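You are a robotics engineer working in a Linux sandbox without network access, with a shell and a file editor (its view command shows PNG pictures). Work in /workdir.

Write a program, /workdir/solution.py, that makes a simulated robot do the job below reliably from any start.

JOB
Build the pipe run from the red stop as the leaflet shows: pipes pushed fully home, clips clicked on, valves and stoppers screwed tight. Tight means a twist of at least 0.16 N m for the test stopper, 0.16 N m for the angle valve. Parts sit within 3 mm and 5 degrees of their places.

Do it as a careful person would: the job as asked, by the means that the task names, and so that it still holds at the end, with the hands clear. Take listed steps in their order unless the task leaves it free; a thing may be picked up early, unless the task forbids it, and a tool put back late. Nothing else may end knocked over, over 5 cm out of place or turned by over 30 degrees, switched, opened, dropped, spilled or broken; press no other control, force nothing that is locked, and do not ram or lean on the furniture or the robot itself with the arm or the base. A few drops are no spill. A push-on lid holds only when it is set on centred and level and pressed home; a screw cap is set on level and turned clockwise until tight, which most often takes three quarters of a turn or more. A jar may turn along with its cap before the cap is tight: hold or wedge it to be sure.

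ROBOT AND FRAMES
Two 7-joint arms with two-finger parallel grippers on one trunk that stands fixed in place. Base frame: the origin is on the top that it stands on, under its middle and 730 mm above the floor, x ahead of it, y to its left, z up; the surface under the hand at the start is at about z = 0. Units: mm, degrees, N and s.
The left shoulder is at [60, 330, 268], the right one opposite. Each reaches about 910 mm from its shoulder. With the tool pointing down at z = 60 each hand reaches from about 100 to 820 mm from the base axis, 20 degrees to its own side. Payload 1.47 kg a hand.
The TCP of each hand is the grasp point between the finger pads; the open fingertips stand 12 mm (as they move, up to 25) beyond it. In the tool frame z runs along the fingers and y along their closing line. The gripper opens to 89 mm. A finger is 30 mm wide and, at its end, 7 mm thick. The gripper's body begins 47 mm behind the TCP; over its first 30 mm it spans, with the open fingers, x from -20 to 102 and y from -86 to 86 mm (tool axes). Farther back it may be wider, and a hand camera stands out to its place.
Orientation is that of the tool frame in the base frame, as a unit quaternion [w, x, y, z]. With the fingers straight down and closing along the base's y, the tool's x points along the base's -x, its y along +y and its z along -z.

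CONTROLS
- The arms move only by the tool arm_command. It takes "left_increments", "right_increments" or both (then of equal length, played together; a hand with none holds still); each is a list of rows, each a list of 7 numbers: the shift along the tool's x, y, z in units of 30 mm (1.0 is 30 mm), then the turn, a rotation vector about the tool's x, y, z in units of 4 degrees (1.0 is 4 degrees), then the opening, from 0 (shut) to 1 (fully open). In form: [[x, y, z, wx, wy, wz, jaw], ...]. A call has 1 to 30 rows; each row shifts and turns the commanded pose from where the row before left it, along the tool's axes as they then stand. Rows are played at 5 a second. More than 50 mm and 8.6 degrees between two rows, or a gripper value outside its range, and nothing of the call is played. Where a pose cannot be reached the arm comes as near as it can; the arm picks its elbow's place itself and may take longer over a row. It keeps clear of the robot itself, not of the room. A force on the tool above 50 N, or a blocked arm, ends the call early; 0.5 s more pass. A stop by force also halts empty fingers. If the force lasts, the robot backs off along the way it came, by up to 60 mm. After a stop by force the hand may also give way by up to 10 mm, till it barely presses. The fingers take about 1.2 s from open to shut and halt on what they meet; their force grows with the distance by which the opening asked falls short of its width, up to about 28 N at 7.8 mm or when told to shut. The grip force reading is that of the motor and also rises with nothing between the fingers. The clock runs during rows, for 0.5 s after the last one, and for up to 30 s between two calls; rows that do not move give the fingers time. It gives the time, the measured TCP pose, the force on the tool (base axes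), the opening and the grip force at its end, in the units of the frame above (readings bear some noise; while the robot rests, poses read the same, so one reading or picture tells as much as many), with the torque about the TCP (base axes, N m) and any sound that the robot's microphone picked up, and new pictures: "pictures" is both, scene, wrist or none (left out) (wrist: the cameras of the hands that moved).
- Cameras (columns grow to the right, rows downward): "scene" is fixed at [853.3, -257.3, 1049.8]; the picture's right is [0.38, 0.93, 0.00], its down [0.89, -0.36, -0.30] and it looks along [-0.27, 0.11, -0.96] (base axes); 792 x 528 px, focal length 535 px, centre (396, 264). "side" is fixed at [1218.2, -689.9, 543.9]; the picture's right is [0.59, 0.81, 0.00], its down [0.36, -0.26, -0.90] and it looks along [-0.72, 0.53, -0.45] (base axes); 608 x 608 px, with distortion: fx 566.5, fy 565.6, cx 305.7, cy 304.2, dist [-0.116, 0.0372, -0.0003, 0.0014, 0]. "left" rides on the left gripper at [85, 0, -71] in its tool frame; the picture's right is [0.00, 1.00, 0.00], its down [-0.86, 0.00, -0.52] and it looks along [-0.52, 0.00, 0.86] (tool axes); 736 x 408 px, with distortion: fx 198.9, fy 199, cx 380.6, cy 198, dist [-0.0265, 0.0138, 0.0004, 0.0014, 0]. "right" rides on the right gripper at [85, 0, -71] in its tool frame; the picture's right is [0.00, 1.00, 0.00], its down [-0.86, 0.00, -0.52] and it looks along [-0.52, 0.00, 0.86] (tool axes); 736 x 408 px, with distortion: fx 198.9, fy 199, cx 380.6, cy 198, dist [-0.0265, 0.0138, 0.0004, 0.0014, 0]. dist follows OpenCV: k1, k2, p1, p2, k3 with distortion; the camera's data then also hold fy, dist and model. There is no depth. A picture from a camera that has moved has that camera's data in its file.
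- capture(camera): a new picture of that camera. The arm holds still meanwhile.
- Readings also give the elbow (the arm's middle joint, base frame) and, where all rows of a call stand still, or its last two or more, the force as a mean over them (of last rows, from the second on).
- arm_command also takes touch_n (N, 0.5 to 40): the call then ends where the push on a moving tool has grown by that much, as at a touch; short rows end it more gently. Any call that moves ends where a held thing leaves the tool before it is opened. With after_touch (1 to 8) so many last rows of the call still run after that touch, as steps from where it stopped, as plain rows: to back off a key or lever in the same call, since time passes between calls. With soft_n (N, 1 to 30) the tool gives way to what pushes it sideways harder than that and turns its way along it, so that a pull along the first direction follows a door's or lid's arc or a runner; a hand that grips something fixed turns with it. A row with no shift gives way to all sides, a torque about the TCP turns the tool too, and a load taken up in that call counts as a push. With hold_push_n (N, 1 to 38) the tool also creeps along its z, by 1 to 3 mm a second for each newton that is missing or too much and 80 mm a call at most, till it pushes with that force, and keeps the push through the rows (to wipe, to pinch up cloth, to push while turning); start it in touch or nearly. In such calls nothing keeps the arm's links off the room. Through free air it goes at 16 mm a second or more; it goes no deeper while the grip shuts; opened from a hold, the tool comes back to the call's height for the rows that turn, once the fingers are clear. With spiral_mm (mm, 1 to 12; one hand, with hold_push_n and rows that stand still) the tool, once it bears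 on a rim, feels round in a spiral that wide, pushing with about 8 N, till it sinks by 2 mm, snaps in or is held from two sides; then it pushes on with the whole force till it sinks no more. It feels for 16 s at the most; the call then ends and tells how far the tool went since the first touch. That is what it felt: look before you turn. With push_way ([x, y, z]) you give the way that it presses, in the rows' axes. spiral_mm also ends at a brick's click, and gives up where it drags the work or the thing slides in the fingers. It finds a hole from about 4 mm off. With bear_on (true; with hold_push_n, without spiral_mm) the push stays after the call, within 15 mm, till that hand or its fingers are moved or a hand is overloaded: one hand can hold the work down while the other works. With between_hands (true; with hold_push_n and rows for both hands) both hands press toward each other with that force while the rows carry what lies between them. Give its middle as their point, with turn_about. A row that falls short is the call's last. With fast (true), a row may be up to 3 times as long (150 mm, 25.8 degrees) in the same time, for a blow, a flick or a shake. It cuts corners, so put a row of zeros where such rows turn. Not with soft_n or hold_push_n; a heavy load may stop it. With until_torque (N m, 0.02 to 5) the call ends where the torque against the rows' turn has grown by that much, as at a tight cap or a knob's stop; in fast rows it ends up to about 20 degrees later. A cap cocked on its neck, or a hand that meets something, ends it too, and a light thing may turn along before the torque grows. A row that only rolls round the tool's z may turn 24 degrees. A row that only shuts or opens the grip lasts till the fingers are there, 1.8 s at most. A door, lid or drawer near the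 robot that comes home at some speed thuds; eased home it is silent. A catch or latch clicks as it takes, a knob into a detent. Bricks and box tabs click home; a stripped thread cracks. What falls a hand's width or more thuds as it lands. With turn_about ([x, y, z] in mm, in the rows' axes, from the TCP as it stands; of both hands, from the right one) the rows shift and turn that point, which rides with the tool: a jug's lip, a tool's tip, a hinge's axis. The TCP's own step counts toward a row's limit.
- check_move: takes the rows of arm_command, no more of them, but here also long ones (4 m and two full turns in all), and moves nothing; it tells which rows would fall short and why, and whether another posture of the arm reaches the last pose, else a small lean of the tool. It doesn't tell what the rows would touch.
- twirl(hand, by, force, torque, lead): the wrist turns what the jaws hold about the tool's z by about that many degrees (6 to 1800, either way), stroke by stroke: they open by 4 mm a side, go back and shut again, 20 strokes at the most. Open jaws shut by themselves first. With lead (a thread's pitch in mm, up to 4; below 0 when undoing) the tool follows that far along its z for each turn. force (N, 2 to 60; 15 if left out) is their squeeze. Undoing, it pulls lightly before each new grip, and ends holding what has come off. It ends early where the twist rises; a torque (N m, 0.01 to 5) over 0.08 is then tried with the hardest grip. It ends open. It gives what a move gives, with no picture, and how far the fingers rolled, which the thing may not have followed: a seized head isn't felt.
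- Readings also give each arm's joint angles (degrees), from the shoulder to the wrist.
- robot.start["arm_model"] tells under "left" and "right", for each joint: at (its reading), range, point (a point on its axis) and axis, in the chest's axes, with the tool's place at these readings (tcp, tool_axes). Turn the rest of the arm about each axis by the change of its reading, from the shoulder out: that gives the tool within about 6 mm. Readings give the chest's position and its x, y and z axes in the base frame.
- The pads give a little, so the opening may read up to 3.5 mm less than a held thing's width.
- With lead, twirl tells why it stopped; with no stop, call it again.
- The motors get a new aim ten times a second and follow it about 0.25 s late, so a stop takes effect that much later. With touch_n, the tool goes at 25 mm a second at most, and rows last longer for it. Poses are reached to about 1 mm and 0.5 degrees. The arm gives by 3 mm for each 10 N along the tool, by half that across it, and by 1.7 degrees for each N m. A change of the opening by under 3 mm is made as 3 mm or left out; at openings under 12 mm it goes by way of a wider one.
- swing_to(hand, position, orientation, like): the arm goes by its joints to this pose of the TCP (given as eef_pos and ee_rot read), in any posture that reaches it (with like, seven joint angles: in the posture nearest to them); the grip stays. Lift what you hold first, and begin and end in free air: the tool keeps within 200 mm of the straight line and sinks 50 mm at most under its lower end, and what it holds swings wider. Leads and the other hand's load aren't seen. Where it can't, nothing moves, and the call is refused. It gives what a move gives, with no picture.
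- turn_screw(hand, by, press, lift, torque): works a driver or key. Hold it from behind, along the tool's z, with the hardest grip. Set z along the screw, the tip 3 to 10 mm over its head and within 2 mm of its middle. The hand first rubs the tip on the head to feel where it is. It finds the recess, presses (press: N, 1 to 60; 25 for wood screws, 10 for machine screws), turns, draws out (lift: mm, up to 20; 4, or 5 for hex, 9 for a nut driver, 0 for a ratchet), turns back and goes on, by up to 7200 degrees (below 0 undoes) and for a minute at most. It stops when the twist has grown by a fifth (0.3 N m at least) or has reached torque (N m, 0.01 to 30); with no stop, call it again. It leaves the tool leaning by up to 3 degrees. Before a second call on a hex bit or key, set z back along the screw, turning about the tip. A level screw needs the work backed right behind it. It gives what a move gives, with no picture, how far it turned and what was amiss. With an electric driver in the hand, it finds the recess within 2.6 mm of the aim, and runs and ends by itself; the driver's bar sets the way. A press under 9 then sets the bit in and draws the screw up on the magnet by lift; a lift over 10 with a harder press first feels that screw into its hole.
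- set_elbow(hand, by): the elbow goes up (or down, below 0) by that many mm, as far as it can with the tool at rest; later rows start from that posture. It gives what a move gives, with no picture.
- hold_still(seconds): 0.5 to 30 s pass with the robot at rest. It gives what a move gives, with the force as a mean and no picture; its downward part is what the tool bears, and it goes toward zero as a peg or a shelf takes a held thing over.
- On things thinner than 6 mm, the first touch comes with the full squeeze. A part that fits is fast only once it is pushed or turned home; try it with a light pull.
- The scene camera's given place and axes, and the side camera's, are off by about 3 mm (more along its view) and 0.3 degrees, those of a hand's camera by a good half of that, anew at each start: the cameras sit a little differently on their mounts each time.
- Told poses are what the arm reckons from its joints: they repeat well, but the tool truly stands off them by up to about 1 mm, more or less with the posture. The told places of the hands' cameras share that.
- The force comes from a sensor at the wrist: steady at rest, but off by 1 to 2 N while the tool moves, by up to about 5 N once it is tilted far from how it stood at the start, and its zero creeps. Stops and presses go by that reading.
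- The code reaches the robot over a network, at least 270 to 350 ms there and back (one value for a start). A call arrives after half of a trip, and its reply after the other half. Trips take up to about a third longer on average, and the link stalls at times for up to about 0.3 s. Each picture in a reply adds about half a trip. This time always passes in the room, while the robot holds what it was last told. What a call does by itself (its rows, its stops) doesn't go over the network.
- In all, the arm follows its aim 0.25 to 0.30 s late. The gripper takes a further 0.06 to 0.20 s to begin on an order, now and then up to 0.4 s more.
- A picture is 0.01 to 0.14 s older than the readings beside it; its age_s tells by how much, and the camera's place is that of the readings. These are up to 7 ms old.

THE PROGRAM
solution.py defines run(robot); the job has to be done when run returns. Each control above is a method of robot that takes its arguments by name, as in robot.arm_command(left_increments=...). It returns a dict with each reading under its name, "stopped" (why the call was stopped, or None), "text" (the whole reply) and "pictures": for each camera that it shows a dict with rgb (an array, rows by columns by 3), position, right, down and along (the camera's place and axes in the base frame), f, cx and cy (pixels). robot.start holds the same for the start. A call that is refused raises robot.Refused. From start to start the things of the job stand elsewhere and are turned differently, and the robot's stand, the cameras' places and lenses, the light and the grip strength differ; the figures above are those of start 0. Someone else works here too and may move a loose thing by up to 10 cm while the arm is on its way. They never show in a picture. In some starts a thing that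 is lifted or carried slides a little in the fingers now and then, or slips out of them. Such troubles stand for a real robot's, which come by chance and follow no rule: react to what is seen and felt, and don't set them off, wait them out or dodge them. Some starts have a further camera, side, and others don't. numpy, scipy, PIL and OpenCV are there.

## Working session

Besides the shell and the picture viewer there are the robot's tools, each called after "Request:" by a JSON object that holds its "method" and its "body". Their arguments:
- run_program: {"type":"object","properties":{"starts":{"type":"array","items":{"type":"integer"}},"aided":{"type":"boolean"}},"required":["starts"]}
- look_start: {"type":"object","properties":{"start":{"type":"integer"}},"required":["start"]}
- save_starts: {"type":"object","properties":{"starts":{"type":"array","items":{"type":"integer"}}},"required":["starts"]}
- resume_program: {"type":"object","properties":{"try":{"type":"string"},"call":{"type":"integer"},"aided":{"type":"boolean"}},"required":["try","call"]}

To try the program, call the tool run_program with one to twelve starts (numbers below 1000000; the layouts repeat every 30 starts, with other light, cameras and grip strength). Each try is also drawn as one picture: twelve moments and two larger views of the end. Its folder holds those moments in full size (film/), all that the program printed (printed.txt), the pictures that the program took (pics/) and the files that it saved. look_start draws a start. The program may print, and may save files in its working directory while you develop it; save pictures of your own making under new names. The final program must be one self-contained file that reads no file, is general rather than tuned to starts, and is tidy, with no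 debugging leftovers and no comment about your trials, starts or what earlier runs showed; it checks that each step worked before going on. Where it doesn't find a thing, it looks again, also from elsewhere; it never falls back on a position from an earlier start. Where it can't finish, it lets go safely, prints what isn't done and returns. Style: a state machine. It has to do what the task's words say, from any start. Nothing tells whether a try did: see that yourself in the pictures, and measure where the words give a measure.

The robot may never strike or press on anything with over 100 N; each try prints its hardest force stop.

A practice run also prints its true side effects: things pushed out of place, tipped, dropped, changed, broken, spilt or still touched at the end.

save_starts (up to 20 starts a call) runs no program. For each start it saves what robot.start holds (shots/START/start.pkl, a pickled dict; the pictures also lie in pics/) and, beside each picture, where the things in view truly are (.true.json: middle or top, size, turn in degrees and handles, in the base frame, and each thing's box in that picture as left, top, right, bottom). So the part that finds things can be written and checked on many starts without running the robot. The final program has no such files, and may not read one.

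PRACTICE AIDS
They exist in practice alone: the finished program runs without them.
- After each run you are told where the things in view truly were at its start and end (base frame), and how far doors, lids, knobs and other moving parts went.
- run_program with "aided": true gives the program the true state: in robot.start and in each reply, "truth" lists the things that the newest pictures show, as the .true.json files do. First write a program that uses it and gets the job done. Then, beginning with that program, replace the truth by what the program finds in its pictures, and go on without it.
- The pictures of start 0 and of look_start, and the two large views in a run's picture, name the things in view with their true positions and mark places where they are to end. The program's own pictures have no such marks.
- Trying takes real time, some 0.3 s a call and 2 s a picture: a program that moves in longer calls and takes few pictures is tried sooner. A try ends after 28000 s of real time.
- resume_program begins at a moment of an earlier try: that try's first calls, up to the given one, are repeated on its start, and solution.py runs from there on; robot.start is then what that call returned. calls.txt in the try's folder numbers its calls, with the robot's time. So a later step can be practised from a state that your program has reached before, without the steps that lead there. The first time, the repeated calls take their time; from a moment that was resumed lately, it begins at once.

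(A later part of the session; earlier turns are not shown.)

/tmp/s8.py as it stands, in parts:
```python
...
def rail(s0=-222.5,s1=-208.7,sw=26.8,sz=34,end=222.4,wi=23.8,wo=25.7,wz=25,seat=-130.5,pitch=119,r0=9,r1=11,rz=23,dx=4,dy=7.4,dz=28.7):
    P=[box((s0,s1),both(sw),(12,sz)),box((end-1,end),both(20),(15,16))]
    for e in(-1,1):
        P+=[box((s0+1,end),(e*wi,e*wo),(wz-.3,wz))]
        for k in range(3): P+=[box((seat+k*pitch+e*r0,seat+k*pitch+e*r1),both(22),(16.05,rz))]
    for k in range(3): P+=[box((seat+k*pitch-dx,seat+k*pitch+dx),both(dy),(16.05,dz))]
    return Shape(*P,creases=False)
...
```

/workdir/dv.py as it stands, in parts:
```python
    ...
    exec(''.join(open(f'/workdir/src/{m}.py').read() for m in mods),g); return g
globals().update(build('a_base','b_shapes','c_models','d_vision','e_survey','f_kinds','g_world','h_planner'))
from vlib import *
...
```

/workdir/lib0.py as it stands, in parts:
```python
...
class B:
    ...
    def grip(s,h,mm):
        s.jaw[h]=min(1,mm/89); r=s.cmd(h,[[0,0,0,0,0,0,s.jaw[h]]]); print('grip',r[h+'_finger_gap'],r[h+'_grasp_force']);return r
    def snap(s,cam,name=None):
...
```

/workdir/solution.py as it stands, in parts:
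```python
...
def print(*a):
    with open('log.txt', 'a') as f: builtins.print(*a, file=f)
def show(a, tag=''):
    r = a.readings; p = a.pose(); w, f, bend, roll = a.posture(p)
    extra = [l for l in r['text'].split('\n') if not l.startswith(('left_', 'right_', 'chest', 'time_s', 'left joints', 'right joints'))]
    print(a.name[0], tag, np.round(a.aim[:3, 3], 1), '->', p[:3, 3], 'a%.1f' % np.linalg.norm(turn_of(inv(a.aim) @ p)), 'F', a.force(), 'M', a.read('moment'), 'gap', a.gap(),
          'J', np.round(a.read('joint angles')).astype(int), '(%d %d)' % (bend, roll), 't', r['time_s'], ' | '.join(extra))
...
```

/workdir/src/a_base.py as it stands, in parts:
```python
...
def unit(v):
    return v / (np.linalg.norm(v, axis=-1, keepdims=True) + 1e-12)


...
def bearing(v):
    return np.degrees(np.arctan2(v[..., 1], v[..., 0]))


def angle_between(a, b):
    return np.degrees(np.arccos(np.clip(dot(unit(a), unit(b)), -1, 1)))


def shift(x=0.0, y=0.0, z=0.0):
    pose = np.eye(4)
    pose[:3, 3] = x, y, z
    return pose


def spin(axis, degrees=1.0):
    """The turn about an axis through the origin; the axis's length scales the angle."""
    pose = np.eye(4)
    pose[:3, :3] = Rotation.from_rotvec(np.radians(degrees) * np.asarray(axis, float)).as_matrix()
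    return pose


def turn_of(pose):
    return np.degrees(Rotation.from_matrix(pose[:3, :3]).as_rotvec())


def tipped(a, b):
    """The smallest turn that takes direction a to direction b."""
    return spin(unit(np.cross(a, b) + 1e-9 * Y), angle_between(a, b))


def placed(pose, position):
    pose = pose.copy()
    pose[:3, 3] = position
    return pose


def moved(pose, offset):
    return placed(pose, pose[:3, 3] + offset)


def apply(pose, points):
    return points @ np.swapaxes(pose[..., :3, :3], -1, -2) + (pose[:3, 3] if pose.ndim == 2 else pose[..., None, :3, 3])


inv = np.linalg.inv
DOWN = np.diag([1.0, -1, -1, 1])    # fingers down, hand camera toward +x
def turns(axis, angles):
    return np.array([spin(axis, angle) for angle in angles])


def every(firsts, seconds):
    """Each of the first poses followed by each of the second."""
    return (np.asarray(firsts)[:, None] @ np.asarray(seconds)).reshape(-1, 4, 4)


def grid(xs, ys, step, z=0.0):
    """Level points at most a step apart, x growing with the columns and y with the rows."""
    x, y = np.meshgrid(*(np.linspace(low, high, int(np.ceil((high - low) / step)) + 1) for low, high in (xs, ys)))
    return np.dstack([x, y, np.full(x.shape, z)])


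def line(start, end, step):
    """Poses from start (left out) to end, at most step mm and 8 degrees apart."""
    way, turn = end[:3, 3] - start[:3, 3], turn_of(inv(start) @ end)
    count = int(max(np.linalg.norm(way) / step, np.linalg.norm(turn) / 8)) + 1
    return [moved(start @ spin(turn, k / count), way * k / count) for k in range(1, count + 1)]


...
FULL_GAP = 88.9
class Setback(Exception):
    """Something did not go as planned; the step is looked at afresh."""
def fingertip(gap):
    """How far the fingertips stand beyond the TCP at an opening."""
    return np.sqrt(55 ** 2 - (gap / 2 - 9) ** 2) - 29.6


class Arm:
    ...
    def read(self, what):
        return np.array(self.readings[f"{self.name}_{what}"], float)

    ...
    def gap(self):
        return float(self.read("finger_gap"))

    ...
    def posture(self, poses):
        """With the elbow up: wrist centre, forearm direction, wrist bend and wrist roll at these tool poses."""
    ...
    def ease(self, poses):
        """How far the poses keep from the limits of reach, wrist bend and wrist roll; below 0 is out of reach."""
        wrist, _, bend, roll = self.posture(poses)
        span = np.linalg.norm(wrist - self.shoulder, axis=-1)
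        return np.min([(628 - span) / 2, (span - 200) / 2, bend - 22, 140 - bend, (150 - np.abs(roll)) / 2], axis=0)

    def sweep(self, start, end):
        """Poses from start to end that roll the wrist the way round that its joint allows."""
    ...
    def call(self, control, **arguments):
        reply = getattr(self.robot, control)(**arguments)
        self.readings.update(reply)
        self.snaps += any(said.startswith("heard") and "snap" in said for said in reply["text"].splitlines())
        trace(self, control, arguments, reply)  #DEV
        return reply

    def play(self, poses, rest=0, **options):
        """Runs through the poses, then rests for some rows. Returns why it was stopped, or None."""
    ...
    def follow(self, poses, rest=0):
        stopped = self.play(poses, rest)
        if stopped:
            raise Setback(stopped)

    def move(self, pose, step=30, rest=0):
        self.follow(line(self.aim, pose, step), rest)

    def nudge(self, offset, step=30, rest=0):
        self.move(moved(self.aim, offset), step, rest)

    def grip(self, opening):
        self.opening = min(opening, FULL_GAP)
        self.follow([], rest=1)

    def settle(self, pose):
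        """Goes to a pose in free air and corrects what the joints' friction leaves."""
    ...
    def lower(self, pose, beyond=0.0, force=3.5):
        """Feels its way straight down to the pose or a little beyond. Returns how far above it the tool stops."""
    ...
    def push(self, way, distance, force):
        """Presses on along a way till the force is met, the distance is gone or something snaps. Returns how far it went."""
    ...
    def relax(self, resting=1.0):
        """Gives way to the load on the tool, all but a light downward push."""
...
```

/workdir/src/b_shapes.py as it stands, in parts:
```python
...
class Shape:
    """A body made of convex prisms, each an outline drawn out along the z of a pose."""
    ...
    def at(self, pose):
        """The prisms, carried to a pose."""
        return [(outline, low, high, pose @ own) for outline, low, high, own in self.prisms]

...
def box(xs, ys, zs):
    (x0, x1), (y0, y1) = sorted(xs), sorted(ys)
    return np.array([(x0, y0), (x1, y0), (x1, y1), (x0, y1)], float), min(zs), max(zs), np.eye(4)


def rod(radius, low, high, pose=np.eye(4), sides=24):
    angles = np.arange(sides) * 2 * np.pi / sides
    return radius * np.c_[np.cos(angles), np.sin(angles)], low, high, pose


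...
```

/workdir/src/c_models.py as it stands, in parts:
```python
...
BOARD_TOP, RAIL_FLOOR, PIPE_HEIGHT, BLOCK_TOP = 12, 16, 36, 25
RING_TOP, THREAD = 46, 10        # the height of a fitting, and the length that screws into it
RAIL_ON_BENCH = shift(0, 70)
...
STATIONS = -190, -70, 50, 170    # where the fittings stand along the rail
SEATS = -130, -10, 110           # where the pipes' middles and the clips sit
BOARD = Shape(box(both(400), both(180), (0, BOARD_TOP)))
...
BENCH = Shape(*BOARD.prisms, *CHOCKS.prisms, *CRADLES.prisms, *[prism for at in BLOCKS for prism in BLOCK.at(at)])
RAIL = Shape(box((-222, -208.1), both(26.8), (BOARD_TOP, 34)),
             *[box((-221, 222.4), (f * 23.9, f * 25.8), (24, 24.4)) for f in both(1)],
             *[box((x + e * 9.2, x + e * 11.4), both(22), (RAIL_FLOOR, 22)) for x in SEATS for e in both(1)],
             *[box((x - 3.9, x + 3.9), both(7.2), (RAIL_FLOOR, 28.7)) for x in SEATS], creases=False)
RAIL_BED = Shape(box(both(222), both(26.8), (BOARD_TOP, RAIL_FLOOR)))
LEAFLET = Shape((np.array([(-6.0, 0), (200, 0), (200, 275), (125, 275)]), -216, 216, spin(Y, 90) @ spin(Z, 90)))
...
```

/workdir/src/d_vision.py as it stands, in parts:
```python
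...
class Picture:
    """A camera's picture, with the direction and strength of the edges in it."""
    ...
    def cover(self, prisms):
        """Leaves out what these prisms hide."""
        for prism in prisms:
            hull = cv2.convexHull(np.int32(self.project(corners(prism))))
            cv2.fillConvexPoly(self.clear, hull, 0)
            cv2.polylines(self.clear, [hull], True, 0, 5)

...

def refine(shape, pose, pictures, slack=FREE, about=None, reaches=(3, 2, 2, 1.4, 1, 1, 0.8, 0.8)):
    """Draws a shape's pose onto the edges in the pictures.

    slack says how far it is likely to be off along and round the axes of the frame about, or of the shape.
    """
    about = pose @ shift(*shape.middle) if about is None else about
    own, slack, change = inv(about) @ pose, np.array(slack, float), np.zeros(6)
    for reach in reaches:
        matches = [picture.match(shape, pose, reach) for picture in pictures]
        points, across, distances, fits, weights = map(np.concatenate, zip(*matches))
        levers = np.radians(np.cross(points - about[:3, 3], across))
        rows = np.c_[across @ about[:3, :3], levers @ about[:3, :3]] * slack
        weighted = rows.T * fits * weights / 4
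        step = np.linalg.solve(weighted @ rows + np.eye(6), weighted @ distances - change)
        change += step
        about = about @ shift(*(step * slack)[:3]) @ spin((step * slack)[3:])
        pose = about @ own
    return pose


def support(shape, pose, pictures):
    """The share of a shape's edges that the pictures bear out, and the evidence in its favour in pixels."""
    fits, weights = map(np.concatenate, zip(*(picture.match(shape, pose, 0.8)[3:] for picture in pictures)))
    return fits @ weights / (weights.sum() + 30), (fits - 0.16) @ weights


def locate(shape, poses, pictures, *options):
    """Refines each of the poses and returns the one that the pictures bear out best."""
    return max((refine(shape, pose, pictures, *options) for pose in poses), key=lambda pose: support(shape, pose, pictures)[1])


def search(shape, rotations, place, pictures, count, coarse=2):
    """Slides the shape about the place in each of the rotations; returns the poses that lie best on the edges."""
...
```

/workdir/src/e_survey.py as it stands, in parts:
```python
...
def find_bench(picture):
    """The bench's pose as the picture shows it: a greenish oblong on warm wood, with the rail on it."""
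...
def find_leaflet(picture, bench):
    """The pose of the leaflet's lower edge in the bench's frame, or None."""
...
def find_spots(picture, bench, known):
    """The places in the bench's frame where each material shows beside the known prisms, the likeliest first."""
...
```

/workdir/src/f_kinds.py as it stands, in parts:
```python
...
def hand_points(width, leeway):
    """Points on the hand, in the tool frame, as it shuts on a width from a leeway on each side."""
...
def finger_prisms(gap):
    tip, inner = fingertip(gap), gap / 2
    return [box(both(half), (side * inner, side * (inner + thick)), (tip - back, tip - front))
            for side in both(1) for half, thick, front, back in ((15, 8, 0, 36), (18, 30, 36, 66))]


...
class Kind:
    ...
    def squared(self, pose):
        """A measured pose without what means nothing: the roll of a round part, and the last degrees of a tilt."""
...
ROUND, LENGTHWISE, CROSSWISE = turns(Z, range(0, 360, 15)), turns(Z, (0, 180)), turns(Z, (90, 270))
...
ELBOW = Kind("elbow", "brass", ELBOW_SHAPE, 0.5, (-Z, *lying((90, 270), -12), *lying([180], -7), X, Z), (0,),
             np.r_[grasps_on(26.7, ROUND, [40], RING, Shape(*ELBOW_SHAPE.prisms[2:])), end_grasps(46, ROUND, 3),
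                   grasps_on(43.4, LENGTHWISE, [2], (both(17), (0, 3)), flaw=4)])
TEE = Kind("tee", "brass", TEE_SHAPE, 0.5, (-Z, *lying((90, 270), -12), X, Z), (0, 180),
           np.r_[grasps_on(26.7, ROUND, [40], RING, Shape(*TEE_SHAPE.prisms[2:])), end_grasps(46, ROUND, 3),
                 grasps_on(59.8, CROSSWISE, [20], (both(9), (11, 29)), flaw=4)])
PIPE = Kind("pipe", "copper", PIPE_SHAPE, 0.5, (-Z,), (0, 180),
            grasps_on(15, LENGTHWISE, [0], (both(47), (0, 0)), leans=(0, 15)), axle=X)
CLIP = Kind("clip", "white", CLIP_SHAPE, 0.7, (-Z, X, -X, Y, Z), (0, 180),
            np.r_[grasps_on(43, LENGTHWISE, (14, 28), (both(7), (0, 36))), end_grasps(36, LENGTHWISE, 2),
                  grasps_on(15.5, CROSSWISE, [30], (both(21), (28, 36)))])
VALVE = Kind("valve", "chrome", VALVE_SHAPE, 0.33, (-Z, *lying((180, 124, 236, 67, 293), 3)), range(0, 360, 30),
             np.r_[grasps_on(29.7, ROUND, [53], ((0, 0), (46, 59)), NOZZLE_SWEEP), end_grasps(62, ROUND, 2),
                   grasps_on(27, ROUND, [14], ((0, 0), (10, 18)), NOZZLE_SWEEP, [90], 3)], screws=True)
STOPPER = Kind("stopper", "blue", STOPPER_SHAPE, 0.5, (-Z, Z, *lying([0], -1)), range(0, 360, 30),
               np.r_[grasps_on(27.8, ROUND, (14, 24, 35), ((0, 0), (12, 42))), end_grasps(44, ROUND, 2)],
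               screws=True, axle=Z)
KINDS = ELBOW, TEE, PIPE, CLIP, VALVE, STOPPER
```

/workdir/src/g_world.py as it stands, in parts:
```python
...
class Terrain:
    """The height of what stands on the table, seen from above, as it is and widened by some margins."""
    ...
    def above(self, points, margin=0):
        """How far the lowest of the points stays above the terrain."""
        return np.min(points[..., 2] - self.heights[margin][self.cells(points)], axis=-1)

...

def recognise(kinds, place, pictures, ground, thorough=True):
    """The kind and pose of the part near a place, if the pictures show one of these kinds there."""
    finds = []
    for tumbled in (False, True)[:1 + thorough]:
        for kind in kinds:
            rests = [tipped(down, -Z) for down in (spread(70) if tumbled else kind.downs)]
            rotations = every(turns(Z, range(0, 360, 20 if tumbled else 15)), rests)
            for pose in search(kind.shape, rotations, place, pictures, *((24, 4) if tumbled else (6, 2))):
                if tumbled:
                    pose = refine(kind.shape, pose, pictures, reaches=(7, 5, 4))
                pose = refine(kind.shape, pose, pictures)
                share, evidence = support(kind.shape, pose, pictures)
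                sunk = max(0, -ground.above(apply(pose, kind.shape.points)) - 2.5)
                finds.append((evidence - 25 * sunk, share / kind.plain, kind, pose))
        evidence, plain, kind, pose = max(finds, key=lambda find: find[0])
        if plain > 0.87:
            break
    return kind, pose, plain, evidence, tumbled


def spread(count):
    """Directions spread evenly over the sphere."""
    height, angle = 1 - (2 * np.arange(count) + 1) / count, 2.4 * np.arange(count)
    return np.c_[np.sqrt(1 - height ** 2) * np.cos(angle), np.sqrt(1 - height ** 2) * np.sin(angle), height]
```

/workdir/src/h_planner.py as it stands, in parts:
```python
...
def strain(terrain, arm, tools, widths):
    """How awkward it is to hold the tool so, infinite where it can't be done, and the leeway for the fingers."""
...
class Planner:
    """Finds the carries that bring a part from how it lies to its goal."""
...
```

```bash
cd /workdir && python - <<'E'
s=open('src/g_world.py').read()
a=s.index('def recognise(')
s=s[:a]+'''def spread(count):
    """Directions spread evenly over the sphere."""
    height, angle = 1 - (2 * np.arange(count) + 1) / count, 2.4 * np.arange(count)
    return np.c_[np.sqrt(1 - height ** 2) * np.cos(angle), np.sqrt(1 - height ** 2) * np.sin(angle), height]


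@dataclass(eq=False)
class Part:
    """A part, known at first by its material and place alone, and by its kind and pose after a close look."""
    material: str
    place: np.ndarray
    doubt: int = 0          # 1 for a faint spot, 2 where a close look found nothing
    kind: Kind = None
    pose: np.ndarray = None
    fresh: bool = False     # whether the pose was seen since the last upset
    fitted: bool = False

    def put(self, pose):
        self.pose, self.place = pose, apply(pose, self.kind.shape.middle)

    def distance(self, place):
        return np.linalg.norm((self.place - place)[:2])

    def prisms(self):
        if self.kind:
            return self.kind.shape.at(self.pose)
        return [rod(32, 0, 58 if self.material == "brass" else 44, shift(*self.place[:2]), 12)]


class World:
    """What is known of the bench, the rail and the parts."""

    def __init__(self):
        self.bench = self.rail = self.leaflet = None
        self.parts = []

    def loose(self):
        return [part for part in self.parts if not part.fitted and not part.doubt]

    def terrain(self, without=None):
        prisms = BENCH.at(self.bench) + RAIL.at(self.rail) + RAIL_BED.at(self.rail)
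        prisms += [] if self.leaflet is None else LEAFLET.at(self.bench @ self.leaflet)
        return Terrain(prisms + [prism for part in self.parts if part is not without and not part.doubt
                                 for prism in part.prisms()])

    def spots(self, picture, seen):
        """Where each material shows in a picture that shows the bench at the pose seen."""
        known = [*BENCH.prisms[1:], *RAIL.at(RAIL_ON_BENCH), *([] if self.leaflet is None else LEAFLET.at(self.leaflet))]
        known += [prism for part in self.parts if part.fitted for prism in part.kind.shape.at(inv(self.bench) @ part.pose)]
        return {material: [apply(self.bench, place) for place in places]
                for material, places in find_spots(picture, seen, known).items()}

    def add_spots(self, spots, wanted):
        """Takes in the spots that are new; of each material, as many as are wanted count as likely."""
        for material, places in spots.items():
            same = [part for part in self.parts if part.material == material and not part.fitted]
            places = [place for place in places if all(part.distance(place) > 10 for part in same if part.doubt == 2)]
            self.parts += [Part(material, place, int(rank >= wanted.count(material))) for rank, place in enumerate(places[:8])
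                           if all(part.distance(place) > 25 for part in same if part.doubt < 2)]

    def align(self, pictures, place, spans=(0,)):
        """Corrects the bench and the rail from pictures taken near a place, trying starts as far off as the spans."""
        about, on_bench = placed(self.bench, place), inv(self.bench) @ self.rail
        starts = [self.bench @ shift(x, y) for x, y in product(spans, spans)]
        self.bench = locate(BENCH, starts, pictures, (2, 2, 0.4 * len(spans), 0.03, 0.03, 0.15), about)
        self.rail = self.bench @ on_bench
        if np.all(np.abs(apply(inv(self.rail), place)[:2]) < (240, 60)):
            starts = [self.rail @ shift(x) for x in (0, -1.5, 1.5, -3, 3)]
            self.rail = locate(RAIL, starts, pictures, (1, 1, 0.2, 0.02, 0.02, 0.1), about)

    def recognise(self, part, pictures, thorough=True):
        """Finds the kind and pose of a part in close pictures. Tells whether they show it."""
        ground, finds = Terrain(BOARD.at(self.bench)), []

        def weigh(kind, pose):
            pose = refine(kind.shape, pose, pictures)
            share, evidence = support(kind.shape, pose, pictures)
            sunk = max(0, -ground.above(apply(pose, kind.shape.points)) - 2.5)
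            finds.append((evidence - 25 * sunk, share / kind.plain, kind, pose))

        if part.kind:
            weigh(part.kind, part.pose)
        for tumbled in (False, True)[:1 + thorough]:
            for kind in (kind for kind in KINDS if kind.material == part.material):
                rests = [tipped(down, -Z) for down in (spread(70) if tumbled else kind.downs)]
                rotations = every(turns(Z, range(0, 360, 20 if tumbled else 15)), rests)
                for pose in search(kind.shape, rotations, part.place, pictures, *((24, 4) if tumbled else (6, 2))):
                    weigh(kind, refine(kind.shape, pose, pictures, reaches=(7, 5, 4)) if tumbled else pose)
            evidence, plain, kind, pose = max(finds, key=lambda find: find[0])
            if plain > 0.87:
                break
        note('  recognise', part.material, kind.name, 'plain %.2f ev %.0f' % (plain, evidence), 'tumbled' * tumbled, versus(kind, pose))  #DEV
        if plain < (0.65 if thorough else 0.8) or evidence < 40:
            return False
        part.kind, part.doubt, part.fresh = kind, 0, True
        part.put(kind.squared(pose))
        self.parts = [other for other in self.parts if other is part or other.fitted or other.distance(part.place) > 15]
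        return True
'''
open('src/g_world.py','w').write(s)
E
cat > src/i_hand.py <<'E'


# -------------------------------------------------------------------- hands

FINGER_EDGES = Shape(*[box(xs, (side * 45.12, side * 45.13), zs)
                       for side in both(1) for xs, zs in (((-15.58, -15.57), (-22, 8)), ((-12, 11), (11.04, 11.05)))])
TALLEST_LOOSE = BOARD_TOP + RING_TOP


def clearance(terrain, tools, points):
    """How far points that ride on the tool stay above the terrain, and above anything that may have been put there."""
    points = apply(tools, points).reshape(-1, 3)
    return min(terrain.above(points, 8), points[:, 2].min() - TALLEST_LOOSE)


class Hand(Arm):
    """An arm with its camera. How the open fingers show in it tells where the camera truly sits."""

    CAMERA, ALONG = np.array([84.88, 0.06, -70.59]), unit(np.array([-0.5173, 0, 0.8558]))
    PARK_POSTURE = [60, -60, -60, 125, -45, 100, 0]

    def __init__(self, robot, name, readings):
        super().__init__(robot, name, readings)
        self.parked = False
        self.cameras = []
        self.calibrate(robot.start["pictures"][name])

    def picture(self, data, tool, camera):
        right, down, along = np.array([Y, np.cross(self.ALONG, Y), self.ALONG]) @ tool[:3, :3].T
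        return Picture(dict(data, position=apply(tool, camera), right=right, down=down, along=along))

    def calibrate(self, data):
        picture = self.picture(data, np.eye(4), self.CAMERA)
        fingers = refine(FINGER_EDGES, np.eye(4), [picture], (3, 3, 3, 0, 0, 0), np.eye(4), (5, 4, 3, 2, 1.4, 1, 1))
        self.cameras.append(self.CAMERA - fingers[:3, 3])

    def look(self):
        data = self.robot.capture(camera=self.name)["pictures"][self.name]
        if self.gap() > FULL_GAP - 0.5:
            self.calibrate(data)
        picture = self.picture(data, self.pose(), np.median(self.cameras, axis=0))
        picture.cover(Shape(*finger_prisms(self.gap())).at(self.pose()))
        keep(self, data, picture)  #DEV
        return picture

    def outline(self, opening=None):
        """Points on the hand as it is, or as it opens further."""
        width = round(self.gap())
        return hand_points(width, max(0, (opening or 0) - width) / 2)

    def travel(self, terrain, pose, load=np.zeros((0, 3))):
        """Goes to a pose, rising on the way as far as it takes to keep the hand and its load clear of the terrain."""
        self.aim, self.parked = self.pose(), False
        points, height = np.vstack([self.outline(), load]), min(self.aim[2, 3], pose[2, 3])
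        for _ in range(25):
            over = [moved(end, Z * max(0, height - end[2, 3])) for end in (self.aim, pose)]
            across = self.sweep(*over)
            steps = [step for start, end in zip([over[0]] + across, across) for step in line(start, end, 12)]
            missing = 10 - clearance(terrain, np.array(steps), points)
            if missing < 1:
                break
            height += max(missing, 5)
        self.follow(line(self.aim, over[0], 25) + across + line(over[1], pose, 25), rest=1)
        error = inv(self.pose()) @ pose
        if np.linalg.norm(error[:3, 3]) > 5 or np.linalg.norm(turn_of(error)) > 2.5:
            raise Setback("the hand fell short of a pose")

    def release(self, terrain, leeway):
        """Lets go, rises straight up and opens wide."""
        self.grip(self.gap() + 2 + 2 * leeway)
        self.nudge(Z * max(0, 12 - clearance(terrain, self.pose(), self.outline(FULL_GAP))), step=15)
        self.grip(FULL_GAP)

    def park(self, terrain):
        """Goes out of the other hand's way and the scene camera's view, with the elbow out and up."""
        if self.parked:
            return
        pose = placed(spin(Z, 40 * self.side) @ DOWN, (330, 540 * self.side, 330))
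        self.travel(terrain, pose)
        self.call("swing_to", hand=self.name, position=pose[:3, 3].tolist(), like=self.PARK_POSTURE,
                  orientation=np.roll(Rotation.from_matrix(pose[:3, :3]).as_quat(), 1).tolist())
        self.aim, self.parked = self.pose(), True
E
cat > src/j_job.py <<'E'


# ---------------------------------------------------------------------- job

@dataclass(eq=False)
class Station:
    """A step of the leaflet: a part of a kind goes to a place on the rail."""
    name: str
    kind: Kind
    place: np.ndarray
    entry: float = 0.0          # how far beyond its place it is set down, to be pushed toward the red stop
    base: "Station" = None      # what it is pushed or screwed into
    part: Part = None
    upsets: int = 0


def leaflet_steps():
    fittings = [Station(f"{kind.name} {number}", kind, shift(x, 0, RAIL_FLOOR) @ spin(Z, turn), entry)
                for kind, number, x, turn, entry
                in zip((ELBOW, TEE, TEE, ELBOW), (1, 1, 2, 2), STATIONS, (0, 0, 0, 180), (12, 22, 22, 22))]
    steps = fittings[:1]
    for k, x in enumerate(SEATS):
        steps += [Station(f"pipe {k + 1}", PIPE, shift(x - 0.5, 0, PIPE_HEIGHT), 21.5, fittings[k]), fittings[k + 1]]
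    steps += [Station(f"clip {k + 1}", CLIP, shift(x, 0, RAIL_FLOOR)) for k, x in enumerate(SEATS)]
    return steps + [Station(f"{kind.name} on {fittings[k].name}", kind, fittings[k].place @ SCREW_SEAT, 0, fittings[k])
                    for kind, k in ((VALVE, 1), (VALVE, 2), (STOPPER, 0), (STOPPER, 3))]


SCREW_SEAT = shift(z=RING_TOP - THREAD)
VIEWS = np.array([shift(-75, 70), shift(-25, 0), shift(-75, -70)])
TIGHT = 0.28
MOST_UPSETS = 10

State = Enum("State", "SURVEY FIND PLAN PICK CARRY SET_DOWN DRIVE VERIFY RECOVER SNUG END")


class Job:
    """The state machine. Each state is a method that does its step, checks it and returns the next state."""

    def __init__(self, robot):
        readings = dict(robot.start)
        self.robot, self.hands = robot, [Hand(robot, name, readings) for name in ("left", "right")]
        self.world, self.stations, self.random = World(), leaflet_steps(), np.random.default_rng(0)
        self.todo = list(self.stations)
        self.hand = self.hands[0]       # the hand at work
        self.part = None                # the part being worked on
        self.hop = None                 # the carry under way
        self.held = None                # the part's pose in the tool's frame while the hand holds it
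        self.hemmed = []                # parts that no grasp can reach as things lie
        self.vain_surveys = 0

    def run(self):
        state = State.SURVEY
        while state is not State.END:
            note(state.name, self.station.name)  #DEV
            try:
                state = getattr(self, state.name.lower())()
            except (Setback, self.robot.Refused) as trouble:
                print(f"{self.station.name}: {trouble}")
                note('SETBACK', trouble)  #DEV
                self.station.upsets += 1
                state = State.RECOVER if self.station.upsets < MOST_UPSETS + 3 else State.END
        print("Not done: " + ", ".join(station.name for station in self.todo) if self.todo else "The pipe run is built.")

    # Helpers

    @property
    def station(self):
        return (self.todo or self.stations[-1:])[0]

    def luck(self, shape):
        """Noise for the choices, which grows with each upset so that a failed way is not simply repeated."""
        return self.random.random(shape) * min(self.station.upsets, 3)

    def goal(self, station):
        return station.base.part.pose @ SCREW_SEAT if station.kind.screws else self.world.rail @ station.place

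    def along(self):
        return self.world.rail[:3, 0]

    def planner(self, part):
        mine = part.kind is self.station.kind
        return Planner(self.hands, self.world.terrain(part), self.world.bench, part.kind,
                       self.goal(self.station) if mine else part.pose, self.along() * self.station.entry, self.luck)

    def use(self, hand):
        """Puts a hand to work, with the other one out of its way."""
        for other in self.hands:
            if other is not hand and not other.parked:
                other.park(self.world.terrain())
        self.hand = hand
        return hand

    def view(self, place):
        """Three close pictures of a place from different sides."""
        terrain, options = self.world.terrain(), []
        for hand, turn in product(self.hands, range(-140, 141, 20)):
            views = placed(spin(Z, bearing(place - hand.shoulder) + turn) @ DOWN, (*place[:2], 88)) @ VIEWS
            rise = max(0, 12 - clearance(terrain, views, hand_points(FULL_GAP, 0)))
            views = shift(z=rise) @ views
            cost = rise / 10 + abs(turn) / 50 + 30 * np.exp(-hand.ease(views).min() / 6) - place[1] * hand.side / 100
            options.append((cost + 2 * hand.parked + self.luck(()), hand, views))
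        _, hand, views = min(options, key=lambda option: option[0])
        self.use(hand)
        pictures = []
        for view in views:
            hand.travel(terrain, view)
            pictures.append(hand.look())
        return pictures

    def examine(self, part):
        """Looks closely at a loose part, and at its neighbours if they show. Tells whether it is there."""
        pictures = self.view(part.place)
        self.world.align(pictures, part.place)
        if not self.world.recognise(part, pictures):
            part.kind, part.doubt = None, 2
            return False
        for other in self.world.loose():
            if not other.fresh and other.distance(part.place) < 100 and other in self.world.parts:
                self.world.recognise(other, pictures, thorough=False)
        return True

    def fingertip_pose(self, hand, terrain, places):
        """The best pose for touching one of the places from above with shut fingers; each place comes with a cost."""
        tools = every([shift(*place[:3]) for place in places], shift(z=fingertip(0)) @ ROUND @ DOWN)
        costs = strain(terrain, hand, shift(z=3) @ tools, np.zeros(len(tools)))[0] + np.repeat(places[:, 3], len(ROUND))
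        costs += np.abs(hand.posture(tools)[3]) / 100
        return costs.min(), tools[costs.argmin()]

    def touch(self, hand, terrain, tool):
        """Sets the shut fingers on a top where the tool pose says that it is."""
        hand.grip(0)
        hover = moved(tool, Z * max(15, 12 - clearance(terrain, tool, hand.outline())))
        hand.travel(terrain, hover)
        hand.settle(hover)
        if abs(hand.lower(tool, beyond=4)) > 3.5:
            raise Setback("the fingertips did not land where they should")

    def engaged(self, pose):
        """Whether a part at this pose is lined up with its place and only needs driving home."""
        station = self.station
        for twin in self.goal(station) @ turns(Z, station.kind.twins):
            error = inv(twin) @ pose
            x, y, z = (pose - twin)[:3, 3] @ self.world.rail[:3, :3]
            if angle_between(error[:3, 2], Z) < 6 and (station.kind.screws or abs(bearing(error[:3, 0])) < 7):
                if station.entry:
                    return -3 < x < station.entry - 7 and abs(y) < 3 and abs(z) < 2.5
                return np.hypot(x, y) < 2.5 and z < (7.5 if station.kind.screws else 3.5)
        return False

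    # States

    def survey(self):
        """Finds the bench and the loose parts, roughly, with the scene camera."""
        world = self.world
        for hand in self.hands:
            hand.park(Terrain([]) if world.bench is None else world.terrain())
        picture = Picture(self.robot.capture(camera="scene")["pictures"]["scene"])
        seen, first = find_bench(picture), world.bench is None
        if first:
            world.bench = placed(spin(Z, bearing(seen[:3, 0])), (*seen[:2, 3], 0))
            world.rail, world.leaflet = world.bench @ RAIL_ON_BENCH, find_leaflet(picture, seen)
            place = apply(world.rail, X * STATIONS[0])
            pictures = self.view(place)
            world.align(pictures, place, spans=range(-12, 13, 6))
            note('  bench', world.bench[:3, 3].round(1), turn_of(world.bench).round(2), 'rail', world.rail[:3, 3].round(1), turn_of(world.rail).round(2), support(RAIL, world.rail, pictures))  #DEV
            if support(RAIL, world.rail, pictures)[0] < 0.3:
                self.hand.park(world.terrain())
                world.bench = None
                raise Setback("the rail was not found")
        world.parts = [part for part in world.parts if part.kind or part.doubt == 2 and self.vain_surveys < 2]
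        for part in world.parts:
            part.fresh = False
        wanted = [station.kind.material for station in self.todo]
        world.add_spots(world.spots(picture, seen), wanted)
        if self.vain_surveys:
            for x in (-300, -100, 100, 300):
                hand = self.use(max(self.hands, key=lambda hand: hand.side * apply(world.bench, X * x)[1]))
                place = apply(world.bench, np.array([x, -30, 260]))
                hand.travel(world.terrain(), placed(spin(Z, bearing(place - hand.shoulder)) @ DOWN, place))
                world.add_spots(world.spots(hand.look(), world.bench), [])
        note('  parts', ' '.join('%s%s(%d %d)' % (p.material[:2], '?' * p.doubt, *p.place[:2]) for p in world.parts if not p.fitted))  #DEV
        self.hemmed = []
        return State.FIND

    def find(self):
        """Chooses a part for the step and looks closely at it and at what lies near it or its place."""
        kind, goal = self.station.kind, self.goal(self.station)[:3, 3]
        choice = [part for part in self.world.parts if part.material == kind.material and part.kind in (None, kind)
                  and not part.fitted and part.doubt < 2 and part not in self.hemmed]
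        if self.hemmed and all(part.doubt for part in choice):
            self.part = self.hemmed[0]
            return State.PLAN
        if not choice:
            self.vain_surveys += 1
            raise Setback(f"no {kind.name} was found")
        self.part = min(choice, key=lambda part: (part is not self.part, part.doubt, part.distance(goal)))
        likely = not self.part.doubt
        if not self.examine(self.part):
            return State.SURVEY if likely else State.FIND
        if self.part.kind is not kind:
            return State.FIND
        for other in self.world.loose():
            if not other.fresh and min(other.distance(self.part.place), other.distance(goal)) < 85 and other in self.world.parts:
                self.examine(other)
        self.vain_surveys = 0
        return State.PLAN

    def plan(self):
        """Chooses the next carry: for the part itself, or for a neighbour that is in the way."""
        part, goal = self.part, self.goal(self.station)
        if self.engaged(part.pose) and part.kind is CLIP:
            return State.DRIVE
        others = [other for other in self.world.loose() if other is not part and other.kind]
        path = apply(np.array([goal, moved(goal, self.along() * self.station.entry)]), part.kind.shape.points)
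        free = Terrain([prism for other in others for prism in other.prisms()]).above(path, 4).min() > 0
        self.hop = self.planner(part).plan(part.pose) if free else None
        if not self.hop and free and part not in self.hemmed:
            self.hemmed.append(part)
            return State.FIND
        near = [(other.distance(place), other, place) for other in others for place in (part.place, goal[:3, 3])[1 - free:]]
        for distance, other, place in sorted(near, key=lambda entry: entry[0]):
            if not self.hop and distance < 110 and (other.fresh or self.examine(other)):
                self.part, self.hop = other, self.planner(other).aside(other.pose, place)
        if not self.hop:
            raise Setback("no grasp was found")
        note('  hop', self.part.kind.name, self.hop.arm.name, 'cost %.1f final %s width %.0f' % (self.hop.cost, self.hop.final, self.hop.grasp['width']), 'lean %.0f -> %.0f' % tuple(angle_between((p @ self.hop.grasp['pose'])[:3, 2], -Z) for p in (self.part.pose, self.hop.target)), self.hop.grasp['pose'][:3, 3].round(), 'to', self.hop.target[:3, 3].round())  #DEV
        return State.PICK

    def pick(self):
        """Checks from above that the part is still there, and takes it."""
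        part, grasp, hand = self.part, self.hop.grasp, self.use(self.hop.arm)
        shape, width, terrain = part.kind.shape, grasp["width"], self.world.terrain()
        tool = part.pose @ grasp["pose"]
        leeway = strain(self.world.terrain(part), hand, tool[None], width[None])[1][0]
        rise = Z * max(15, 12 - clearance(terrain, tool, hand_points(width, (FULL_GAP - width) / 2)))
        hand.travel(terrain, moved(tool, rise))
        pictures = [hand.look()]
        pose = refine(shape, part.pose, pictures, (1.5, 1.5, 0.3, 0, 0, 2), shift(*part.place))
        note('  hover plain %.2f' % (support(shape, pose, pictures)[0] / part.kind.plain), (pose - part.pose)[:3, 3].round(1), 'leeway', leeway, versus(part.kind, pose))  #DEV
        if support(shape, pose, pictures)[0] < 0.5 * part.kind.plain:
            raise Setback(f"the {part.kind.name} is no longer where it was")
        part.put(pose)
        tool = pose @ grasp["pose"]
        hand.grip(width + 2 * leeway)
        hand.settle(moved(tool, rise))
        if hand.lower(tool) > 2.5:
            raise Setback("the fingers met something on the way down")
        self.held = inv(hand.pose()) @ pose
        self.held[1, 3] = inv(grasp["pose"])[1, 3]
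        hand.grip(0)
        note('  gap', hand.gap(), hand.load().round(1), hand.read('grasp_force'))  #DEV
        if not -5 < hand.gap() - width < 3:
            raise Setback(f"the fingers did not shut on the {part.kind.name} as planned")
        return State.DRIVE if self.hop.final and self.engaged(pose) else State.CARRY

    def carry(self):
        """Brings the part over its target and measures both; chooses anew if it has slid too far in the fingers."""
        part, hop, hand = self.part, self.hop, self.hand
        terrain, load = self.world.terrain(part), apply(self.held, part.kind.shape.points)
        tool = self.set_in_pose() @ inv(self.held)
        hand.travel(terrain, moved(tool, Z * max(12 - clearance(terrain, tool, np.vstack([hand.outline(), load])),
                                                 25 - terrain.above(apply(tool, load), 8))), load)
        picture = hand.look()
        self.held = self.find_in_hand(picture)
        picture.cover(part.kind.shape.at(hand.pose() @ self.held))
        bench, goal = self.world.bench, self.goal(self.station)
        self.world.align([picture], hop.target[:3, 3])
        if hop.final and part.kind.screws:
            self.measure(self.station.base.part, [picture])
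        before = hop.target  #DEV
        hop.target = self.goal(self.station) @ inv(goal) @ hop.target if hop.final else self.world.bench @ inv(bench) @ hop.target
        note('  target moved', (hop.target - before)[:3, 3].round(1))  #DEV
        return State.SET_DOWN

    def set_in_pose(self):
        return moved(self.hop.target, self.along() * self.station.entry * self.hop.final)

    def find_in_hand(self, picture):
        """The held part's pose in the tool's frame: about where it was taken, unless the picture shows it elsewhere."""
        shape, tool = self.part.kind.shape, self.hand.pose()
        pads = tool @ shift(z=fingertip(self.hand.gap()) - 9)
        firm = refine(shape, tool @ self.held, [picture], (0.6, 0.4, 0.6, 0.7, 1, 1), pads)
        starts = [pads @ shift(x, 0, z) @ spin(Y, turn) @ inv(pads) @ firm for x, z, turn in product((-5, 0, 5), (-5, 0, 5), (-15, 0, 15))]
        slid = locate(shape, starts, [picture], (4, 0.4, 4, 0.7, 10, 1), pads)
        (a, evidence), (b, rival) = (support(shape, pose, [picture]) for pose in (firm, slid))
        for tag, pose, sh, ev in ('firm', firm, a, evidence), ('slid', slid, b, rival):  #DEV
            d = inv(pads) @ pose @ inv(tool @ self.held) @ pads  #DEV
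            note('  in hand', tag, 'plain %.2f ev %.0f' % (sh / self.part.kind.plain, ev), d[:3, 3].round(1), turn_of(d).round(1), versus(self.part.kind, pose))  #DEV
        return inv(tool) @ (slid if rival > 1.25 * evidence + 25 else firm)

    def measure(self, part, pictures):
        """Follows a fitting that may have crept along the rail."""
        starts = [moved(part.pose, self.along() * x) for x in (0, -2.5, 2.5, 5)]
        part.put(locate(part.kind.shape, starts, pictures, (2, 1, 0.2, 0, 0, 1)))
        note('  measure', part.kind.name, (inv(self.world.rail) @ part.pose)[:3, 3].round(1), versus(part.kind, part.pose))  #DEV

    def set_down(self):
        """Lowers the part by touch, feeling about if it lands too high, and lets go unless it is to be driven home."""
        part, hop, hand = self.part, self.hop, self.hand
        tool = self.set_in_pose() @ inv(self.held)
        hand.settle(placed(tool, (*tool[:2, 3], hand.pose()[2, 3])))
        height = hand.lower(tool, beyond=4)
        note('  landed %.1f' % height, hand.load().round(1), (hand.pose() - tool)[:2, 3].round(1))  #DEV
        if part.kind.screws and hop.target[2, 2] > 0.9:
            sunk = THREAD - 3 if hop.final else 3
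            if height > sunk:
                stopped = hand.play([], rest=3, hold_push_n=6, spiral_mm=5, push_way=(-hand.pose()[2, :3]).tolist())
                hand.aim, height = hand.pose(), hand.pose()[2, 3] - tool[2, 3]
                note('  spiral %.1f' % height, hand.load().round(1), (hand.pose() - tool)[:2, 3].round(1), stopped)  #DEV
            if height > sunk:
                raise Setback(f"the {part.kind.name} did not find its hole")
        elif hop.final:
            for x, y in ((0, 1.5), (0, -1.5), (1.8, 0), (-1.8, 0), (1.8, 2), (-1.8, -2), (1.8, -2), (-1.8, 2)):
                if height > 3.5:
                    aside = moved(tool, self.world.rail[:3, :3] @ (x, y, 0))
                    hand.nudge(5 * Z)
                    hand.settle(moved(aside, (height + 4) * Z))
                    height = hand.lower(aside, beyond=4)
                    note('  landed %.1f' % height, (x, y), hand.load().round(1))  #DEV
            if height > 3.5:
                raise Setback(f"the {part.kind.name} did not sink into its place")
        hand.relax()
        part.put(hand.pose() @ self.held)
        if hop.final and part.kind is not CLIP:
            return State.DRIVE
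        self.let_go()
        self.hemmed = []
        return State.DRIVE if hop.final else State.FIND

    def let_go(self):
        hand, part = self.hand, self.part
        part.put(hand.pose() @ self.held)
        leeway = strain(self.world.terrain(part), hand, moved(hand.pose(), Z)[None], self.hop.grasp["width"][None])[1][0]
        self.held, part.fresh = None, False
        hand.release(self.world.terrain(), leeway)

    def drive(self):
        """Pushes, clicks or screws the part home."""
        kind = self.station.kind
        (self.click_on if kind is CLIP else self.screw_in if kind.screws else self.push_home)()
        return State.VERIFY

    def push_home(self):
        hand, along = self.hand, self.along()
        to_go = (hand.pose() @ self.held - self.goal(self.station))[:3, 3] @ along
        helper = self.brace() if self.part.kind is PIPE else None
        if helper:
            hand.nudge(-1.5 * Z)
        start = hand.aim
        for y, z in ((0, 0), (1.2, 0), (-1.2, 0), (0, 1.5), (0, -1)):
            hand.move(moved(start, self.world.rail[:3, :3] @ (0, y, z)), step=3)
            gone = hand.push(-along, to_go + 5, 27 if helper else 9)
            note('  pushed %.1f of %.1f' % (gone, to_go), hand.load().round(1), (y, z))  #DEV
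            hand.relax()
            if gone > min(to_go - 4, 10):
                break
        self.let_go()
        if helper:
            helper.release(self.world.terrain(), 0)
            helper.park(self.world.terrain())

    def brace(self):
        """Holds the board down with the other hand, well away from the working one."""
        helper, terrain = next(hand for hand in self.hands if hand is not self.hand), self.world.terrain()
        places = apply(self.world.bench, grid(both(370), both(140), 35, BOARD_TOP).reshape(-1, 3))
        apart = (places[:, 1] - self.hand.pose()[1, 3]) * helper.side
        places = np.c_[places, np.abs(apart - 380) / 50][apart > 200]
        cost, tool = self.fingertip_pose(helper, terrain, places)
        if np.isinf(cost):
            raise Setback("no room was found to hold the board down")
        self.touch(helper, terrain, tool)
        helper.play([], rest=5, hold_push_n=28, bear_on=True)
        helper.aim = helper.pose()
        note('  brace', tool[:3, 3].round(), helper.load().round(1))  #DEV
        return helper

    def click_on(self):
        terrain, top = self.world.terrain(), apply(self.goal(self.station), Z * 37)
        options = [(*self.fingertip_pose(hand, terrain, np.array([[*top, hand.parked]])), hand) for hand in self.hands]
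        _, tool, hand = min(options, key=lambda option: option[0])
        self.touch(self.use(hand), terrain, tool)
        snaps = hand.snaps  #DEV
        gone = hand.push(-Z, 6, 40)
        note('  pressed %.1f' % gone, hand.load().round(1), 'snaps', hand.snaps - snaps)  #DEV
        hand.release(terrain, 0)

    def screw_in(self):
        hand = self.hand
        hand.push(-Z, 3, 3)
        for _ in range(4):
            reply = hand.call("twirl", hand=hand.name, by=1500, force=15, torque=TIGHT, lead=1.8)
            note('  twirl', extras(reply), hand.pose()[:3, 3].round(1))  #DEV
            if reply["stopped"]:
                break
        hand.aim, hand.opening = hand.pose(), hand.gap()
        self.part.put(self.goal(self.station))
        self.held = None
        hand.release(self.world.terrain(), 1)

    def verify(self):
        """Measures the part against its place; one that is not home is taken up again."""
        station, part, world = self.station, self.part, self.world
        shape, place = part.kind.shape, self.goal(station)[:3, 3]
        pictures = self.view(place)
        world.align(pictures, place)
        if station.base:
            self.measure(station.base.part, pictures)
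        if part.kind is PIPE:
            for picture in pictures:
                picture.cover(station.base.part.prisms())
        goal = self.goal(station)
        if station.entry:
            starts = [moved(goal, self.along() * x) for x in range(-3, 25, 3)]
        else:
            starts = every([moved(goal, Z * z) for z in (0, 3, 6)], turns(Z, range(0, 360, 30) if part.kind is VALVE else [0]))
        pose = locate(shape, starts, pictures, (3, 3, 3, 3, 3, 5))
        x, y, z = (pose - goal)[:3, 3] @ world.rail[:3, :3]
        plain = support(shape, pose, pictures)[0] / part.kind.plain
        note('  verify plain %.2f' % plain, np.round((x, y, z), 1), turn_of(inv(goal) @ pose).round(1), versus(part.kind, pose))  #DEV
        if plain < 0.55:
            raise Setback(f"the {part.kind.name} is not at its place")
        part.put(pose)
        if not self.engaged(pose) or abs(x) > 2 or z > 1.2:
            raise Setback(f"the {part.kind.name} is not home")
        station.part, part.fitted, self.part = part, True, None
        if part.kind in (ELBOW, TEE):
            part.put(part.kind.squared(pose))
        self.todo.remove(station)
        self.hemmed = []
        return State.FIND if self.todo else State.SNUG

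    def recover(self):
        """Gets the hands free after an upset."""
        hand, world = self.hand, self.world
        if world.bench is None:
            return State.SURVEY if self.station.upsets < MOST_UPSETS else State.END
        if self.held is not None and hand.gap() > 5:
            hand.relax()
            hand.lower(moved(hand.pose(), -80 * Z))
            self.let_go()
        self.held = None
        for hand in self.hands:
            if not hand.parked:
                hand.aim = hand.pose()
                hand.release(world.terrain(), 0)
                hand.park(world.terrain())
        return State.SURVEY if self.station.upsets < MOST_UPSETS else State.END

    def snug(self):
        for hand in self.hands:
            hand.park(self.world.terrain())
        return State.END


def run(robot):
    Job(robot).run()
E
cat > src/dev.py <<'E'


import pickle, time, builtins
np.set_printoptions(suppress=True, linewidth=250)
DEV = dict(truth=[], t=0, n=0, pics=[], t0=time.time())
def note(*a):
    with open('log.txt', 'a') as f: builtins.print(*a, *(['@%.0f/%.0f' % (DEV['t'], time.time() - DEV['t0'])] if a[0][0] != ' ' else []), file=f)
def extras(reply):
    return ' | '.join(l for l in reply['text'].split('\n') if not l.startswith(('left_', 'right_', 'chest', 'time_s', 'left joints', 'right joints', 'truth')))[:300]
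def trace(arm, control, arguments, reply):
    DEV['t'] = reply['time_s']; x = extras(reply)
    with open('trace.txt', 'a') as f:
        builtins.print('%.1f' % reply['time_s'], arm.name[0], control[:5], len(arguments.get(arm.name + '_increments', [])), {k: v for k, v in arguments.items() if k in ('touch_n', 'hold_push_n')} or '', arm.pose()[:3, 3], 'F', arm.load().round(1), 'M', arm.read('moment'), 'gap', arm.gap(), 'J', arm.read('joint angles').round().astype(int), x[:120], file=f)
    if x and 'changed by as much' not in x and control != 'twirl' and 'spiral_mm' not in arguments: note('  !', arm.name, x, '@%.0f' % DEV['t'])
def keep(hand, data, picture):
    DEV['n'] += 1
    with open('views.pkl', 'ab') as f:
        pickle.dump(dict(n=DEV['n'], t=DEV['t'], hand=hand.name, pose=hand.pose(), gap=hand.gap(), truth=DEV['truth'], cam={**{k: v for k, v in data.items() if k != 'rgb'}, 'position': picture.eye, 'right': picture.axes[0], 'down': picture.axes[1], 'along': picture.axes[2]}), f)
def versus(kind, pose):
    c = apply(pose, kind.shape.middle); T = [t for t in DEV['truth'] if kind.name in t['name'] and 'board' not in t['name'] and 'leaflet' not in t['name'] and (kind is not PIPE or 'copper' in t['name'])]
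    if not T: return '#%d at %s tilt %.0f' % (DEV['n'], c.round(), angle_between(pose[:3, 2], Z))
    t = min(T, key=lambda t: np.linalg.norm(c - t['centre']))
    return '#%d at %s err %s tilt %.0f/%.0f' % (DEV['n'], c.round(), (c - t['centre']).round(1), angle_between(pose[:3, 2], Z), t['tilt'])
class Spy:
    def __init__(self, robot): self.robot = robot
    def __getattr__(self, name): return getattr(self.robot, name)
    def capture(self, camera):
        reply = self.robot.capture(camera=camera); DEV['truth'] = reply.get('truth', []); return reply
def run(robot):
    Job(Spy(robot)).run()
E
cat > mk <<'E'
#!/bin/bash
cd /workdir; M="src/a_base.py src/b_shapes.py src/c_models.py src/d_vision.py src/e_survey.py src/f_kinds.py src/g_world.py src/h_planner.py src/i_hand.py src/j_job.py"
if [ "$1" = final ]; then cat $M | grep -v '#DEV' > solution.py; else cat $M src/dev.py $1 > solution.py; fi
python -c "import ast;ast.parse(open('solution.py').read())"; python -m pyflakes solution.py 2>/dev/null | head
E
chmod +x mk; ./mk; sed -i "s/build('a_base','b_shapes','c_models','d_vision','e_survey','f_kinds','g_world','h_planner')/build('a_base','b_shapes','c_models','d_vision','e_survey','f_kinds','g_world','h_planner','i_hand','j_job','dev')/" dv.py; python -c "import solution"
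```

```text
(no output)
```

```bash
cd /workdir && python - <<'E'
s=open('src/i_hand.py').read()
s=s.replace('''    def release(self, terrain, leeway):
        """Lets go, rises straight up and opens wide."""
        self.grip(self.gap() + 2 + 2 * leeway)
        self.nudge(Z * max(0, 12 - clearance(terrain, self.pose(), self.outline(FULL_GAP))), step=15)
''','''    def withdraw(self, terrain):
        """Rises straight up and opens wide."""
        rise = 12 - clearance(terrain, self.pose(), self.outline(FULL_GAP))
        self.nudge(Z * (max(rise, 0) + max(self.load()[2], 0) / 3), step=15)
''')
open('src/i_hand.py','w').write(s)
s=open('src/j_job.py').read()
s=s.replace("        hand.release(self.world.terrain(), leeway)","        hand.grip(hand.gap() + 2 + 2 * leeway)\n        hand.withdraw(self.world.terrain())")
s=s.replace("helper.release(self.world.terrain(), 0)","helper.withdraw(self.world.terrain())").replace("hand.release(terrain, 0)","hand.withdraw(terrain)").replace("hand.release(self.world.terrain(), 1)","hand.withdraw(self.world.terrain())").replace("hand.release(world.terrain(), 0)","hand.withdraw(world.terrain())")
open('src/j_job.py','w').write(s)
E
./mk
```

```text
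(no output)
```

Request:
{"method": "run_program", "body": {"starts": [10], "aided": true}}

```text
start 10: the program ran to its end; ended at 1573 s after 875 calls; force stops 0; side effects: none; picture: runs/029_start10/film.png
truly, at the start (base frame, mm): brass elbow middle [398.0, -168.0, 35.0], turned 11.0 degrees; copper pipe middle [560.0, -155.0, 27.0], turned 90.0 degrees; brass tee middle [556.0, -358.0, 35.0], turned -134.0 degrees; copper pipe middle [560.0, -20.0, 27.0], turned 90.0 degrees; brass tee middle [668.0, 136.0, 35.0], turned 166.0 degrees; copper pipe middle [560.0, 115.0, 27.0], turned 90.0 degrees; brass elbow middle [340.0, 271.0, 31.0], turned -100.0 degrees; pipe clip middle [568.0, -257.0, 20.0], turned -113.0 degrees; pipe clip middle [669.0, -206.0, 20.0], turned -86.0 degrees; pipe clip middle [620.0, -143.0, 20.0], turned -121.0 degrees; test stopper middle [676.0, -310.0, 26.0], turned -139.0 degrees; angle valve middle [678.0, -366.0, 25.0], turned -3.0 degrees; angle valve middle [569.0, 358.0, 25.0], turned -157.0 degrees; test stopper middle [470.0, 401.0, 18.0], turned 113.0 degrees; leaflet middle [222.0, -92.0, 133.0], turned 92.0 degrees; mounting rail middle [465.0, -20.0, 23.0], turned 90.0 degrees
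truly, at the end (base frame, mm): brass elbow middle [468.0, -208.0, 39.0], turned 90.0 degrees; copper pipe middle [467.0, -154.0, 36.0], turned -90.0 degrees; brass tee middle [467.0, -94.0, 39.0], turned -90.0 degrees; copper pipe middle [467.0, -35.0, 36.0], turned 90.0 degrees; brass tee middle [467.0, 25.0, 39.0], turned 90.0 degrees; copper pipe middle [467.0, 85.0, 36.0], turned 90.0 degrees; brass elbow middle [467.0, 139.0, 39.0], turned -90.0 degrees; pipe clip middle [570.0, -259.0, 20.0], turned -124.0 degrees; pipe clip middle [672.0, -208.0, 20.0], turned -101.0 degrees; pipe clip middle [622.0, -145.0, 20.0], turned -131.0 degrees; test stopper middle [678.0, -312.0, 26.0], turned -139.0 degrees; angle valve middle [680.0, -368.0, 25.0], turned -2.0 degrees; angle valve middle [572.0, 356.0, 25.0], turned -157.0 degrees; test stopper middle [472.0, 400.0, 17.0], turned 105.0 degrees; kitchen scale middle [200.0, 820.0, 39.0], turned 0.0 degrees
truly, parts that move: kitchen scale tare button slides from 0 (shut) to 2 (open) mm: -0 at the start, -0 to -0 on the way, -0 at the end
elbow 2: the elbow is not home
elbow 2: the elbow is not home
elbow 2: the elbow is not home
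elbow 2: the elbow is not home
elbow 2: the elbow is not home
elbow 2: the elbow is not home
elbow 2: the elbow is not home
elbow 2: the elbow is not home
elbow 2: the elbow is not home
elbow 2: the elbow is not home
Not done: elbow 2, clip 1, clip 2, clip 3, valve on tee 1, valve on tee 2, stopper on elbow 1, stopper on elbow 2
```

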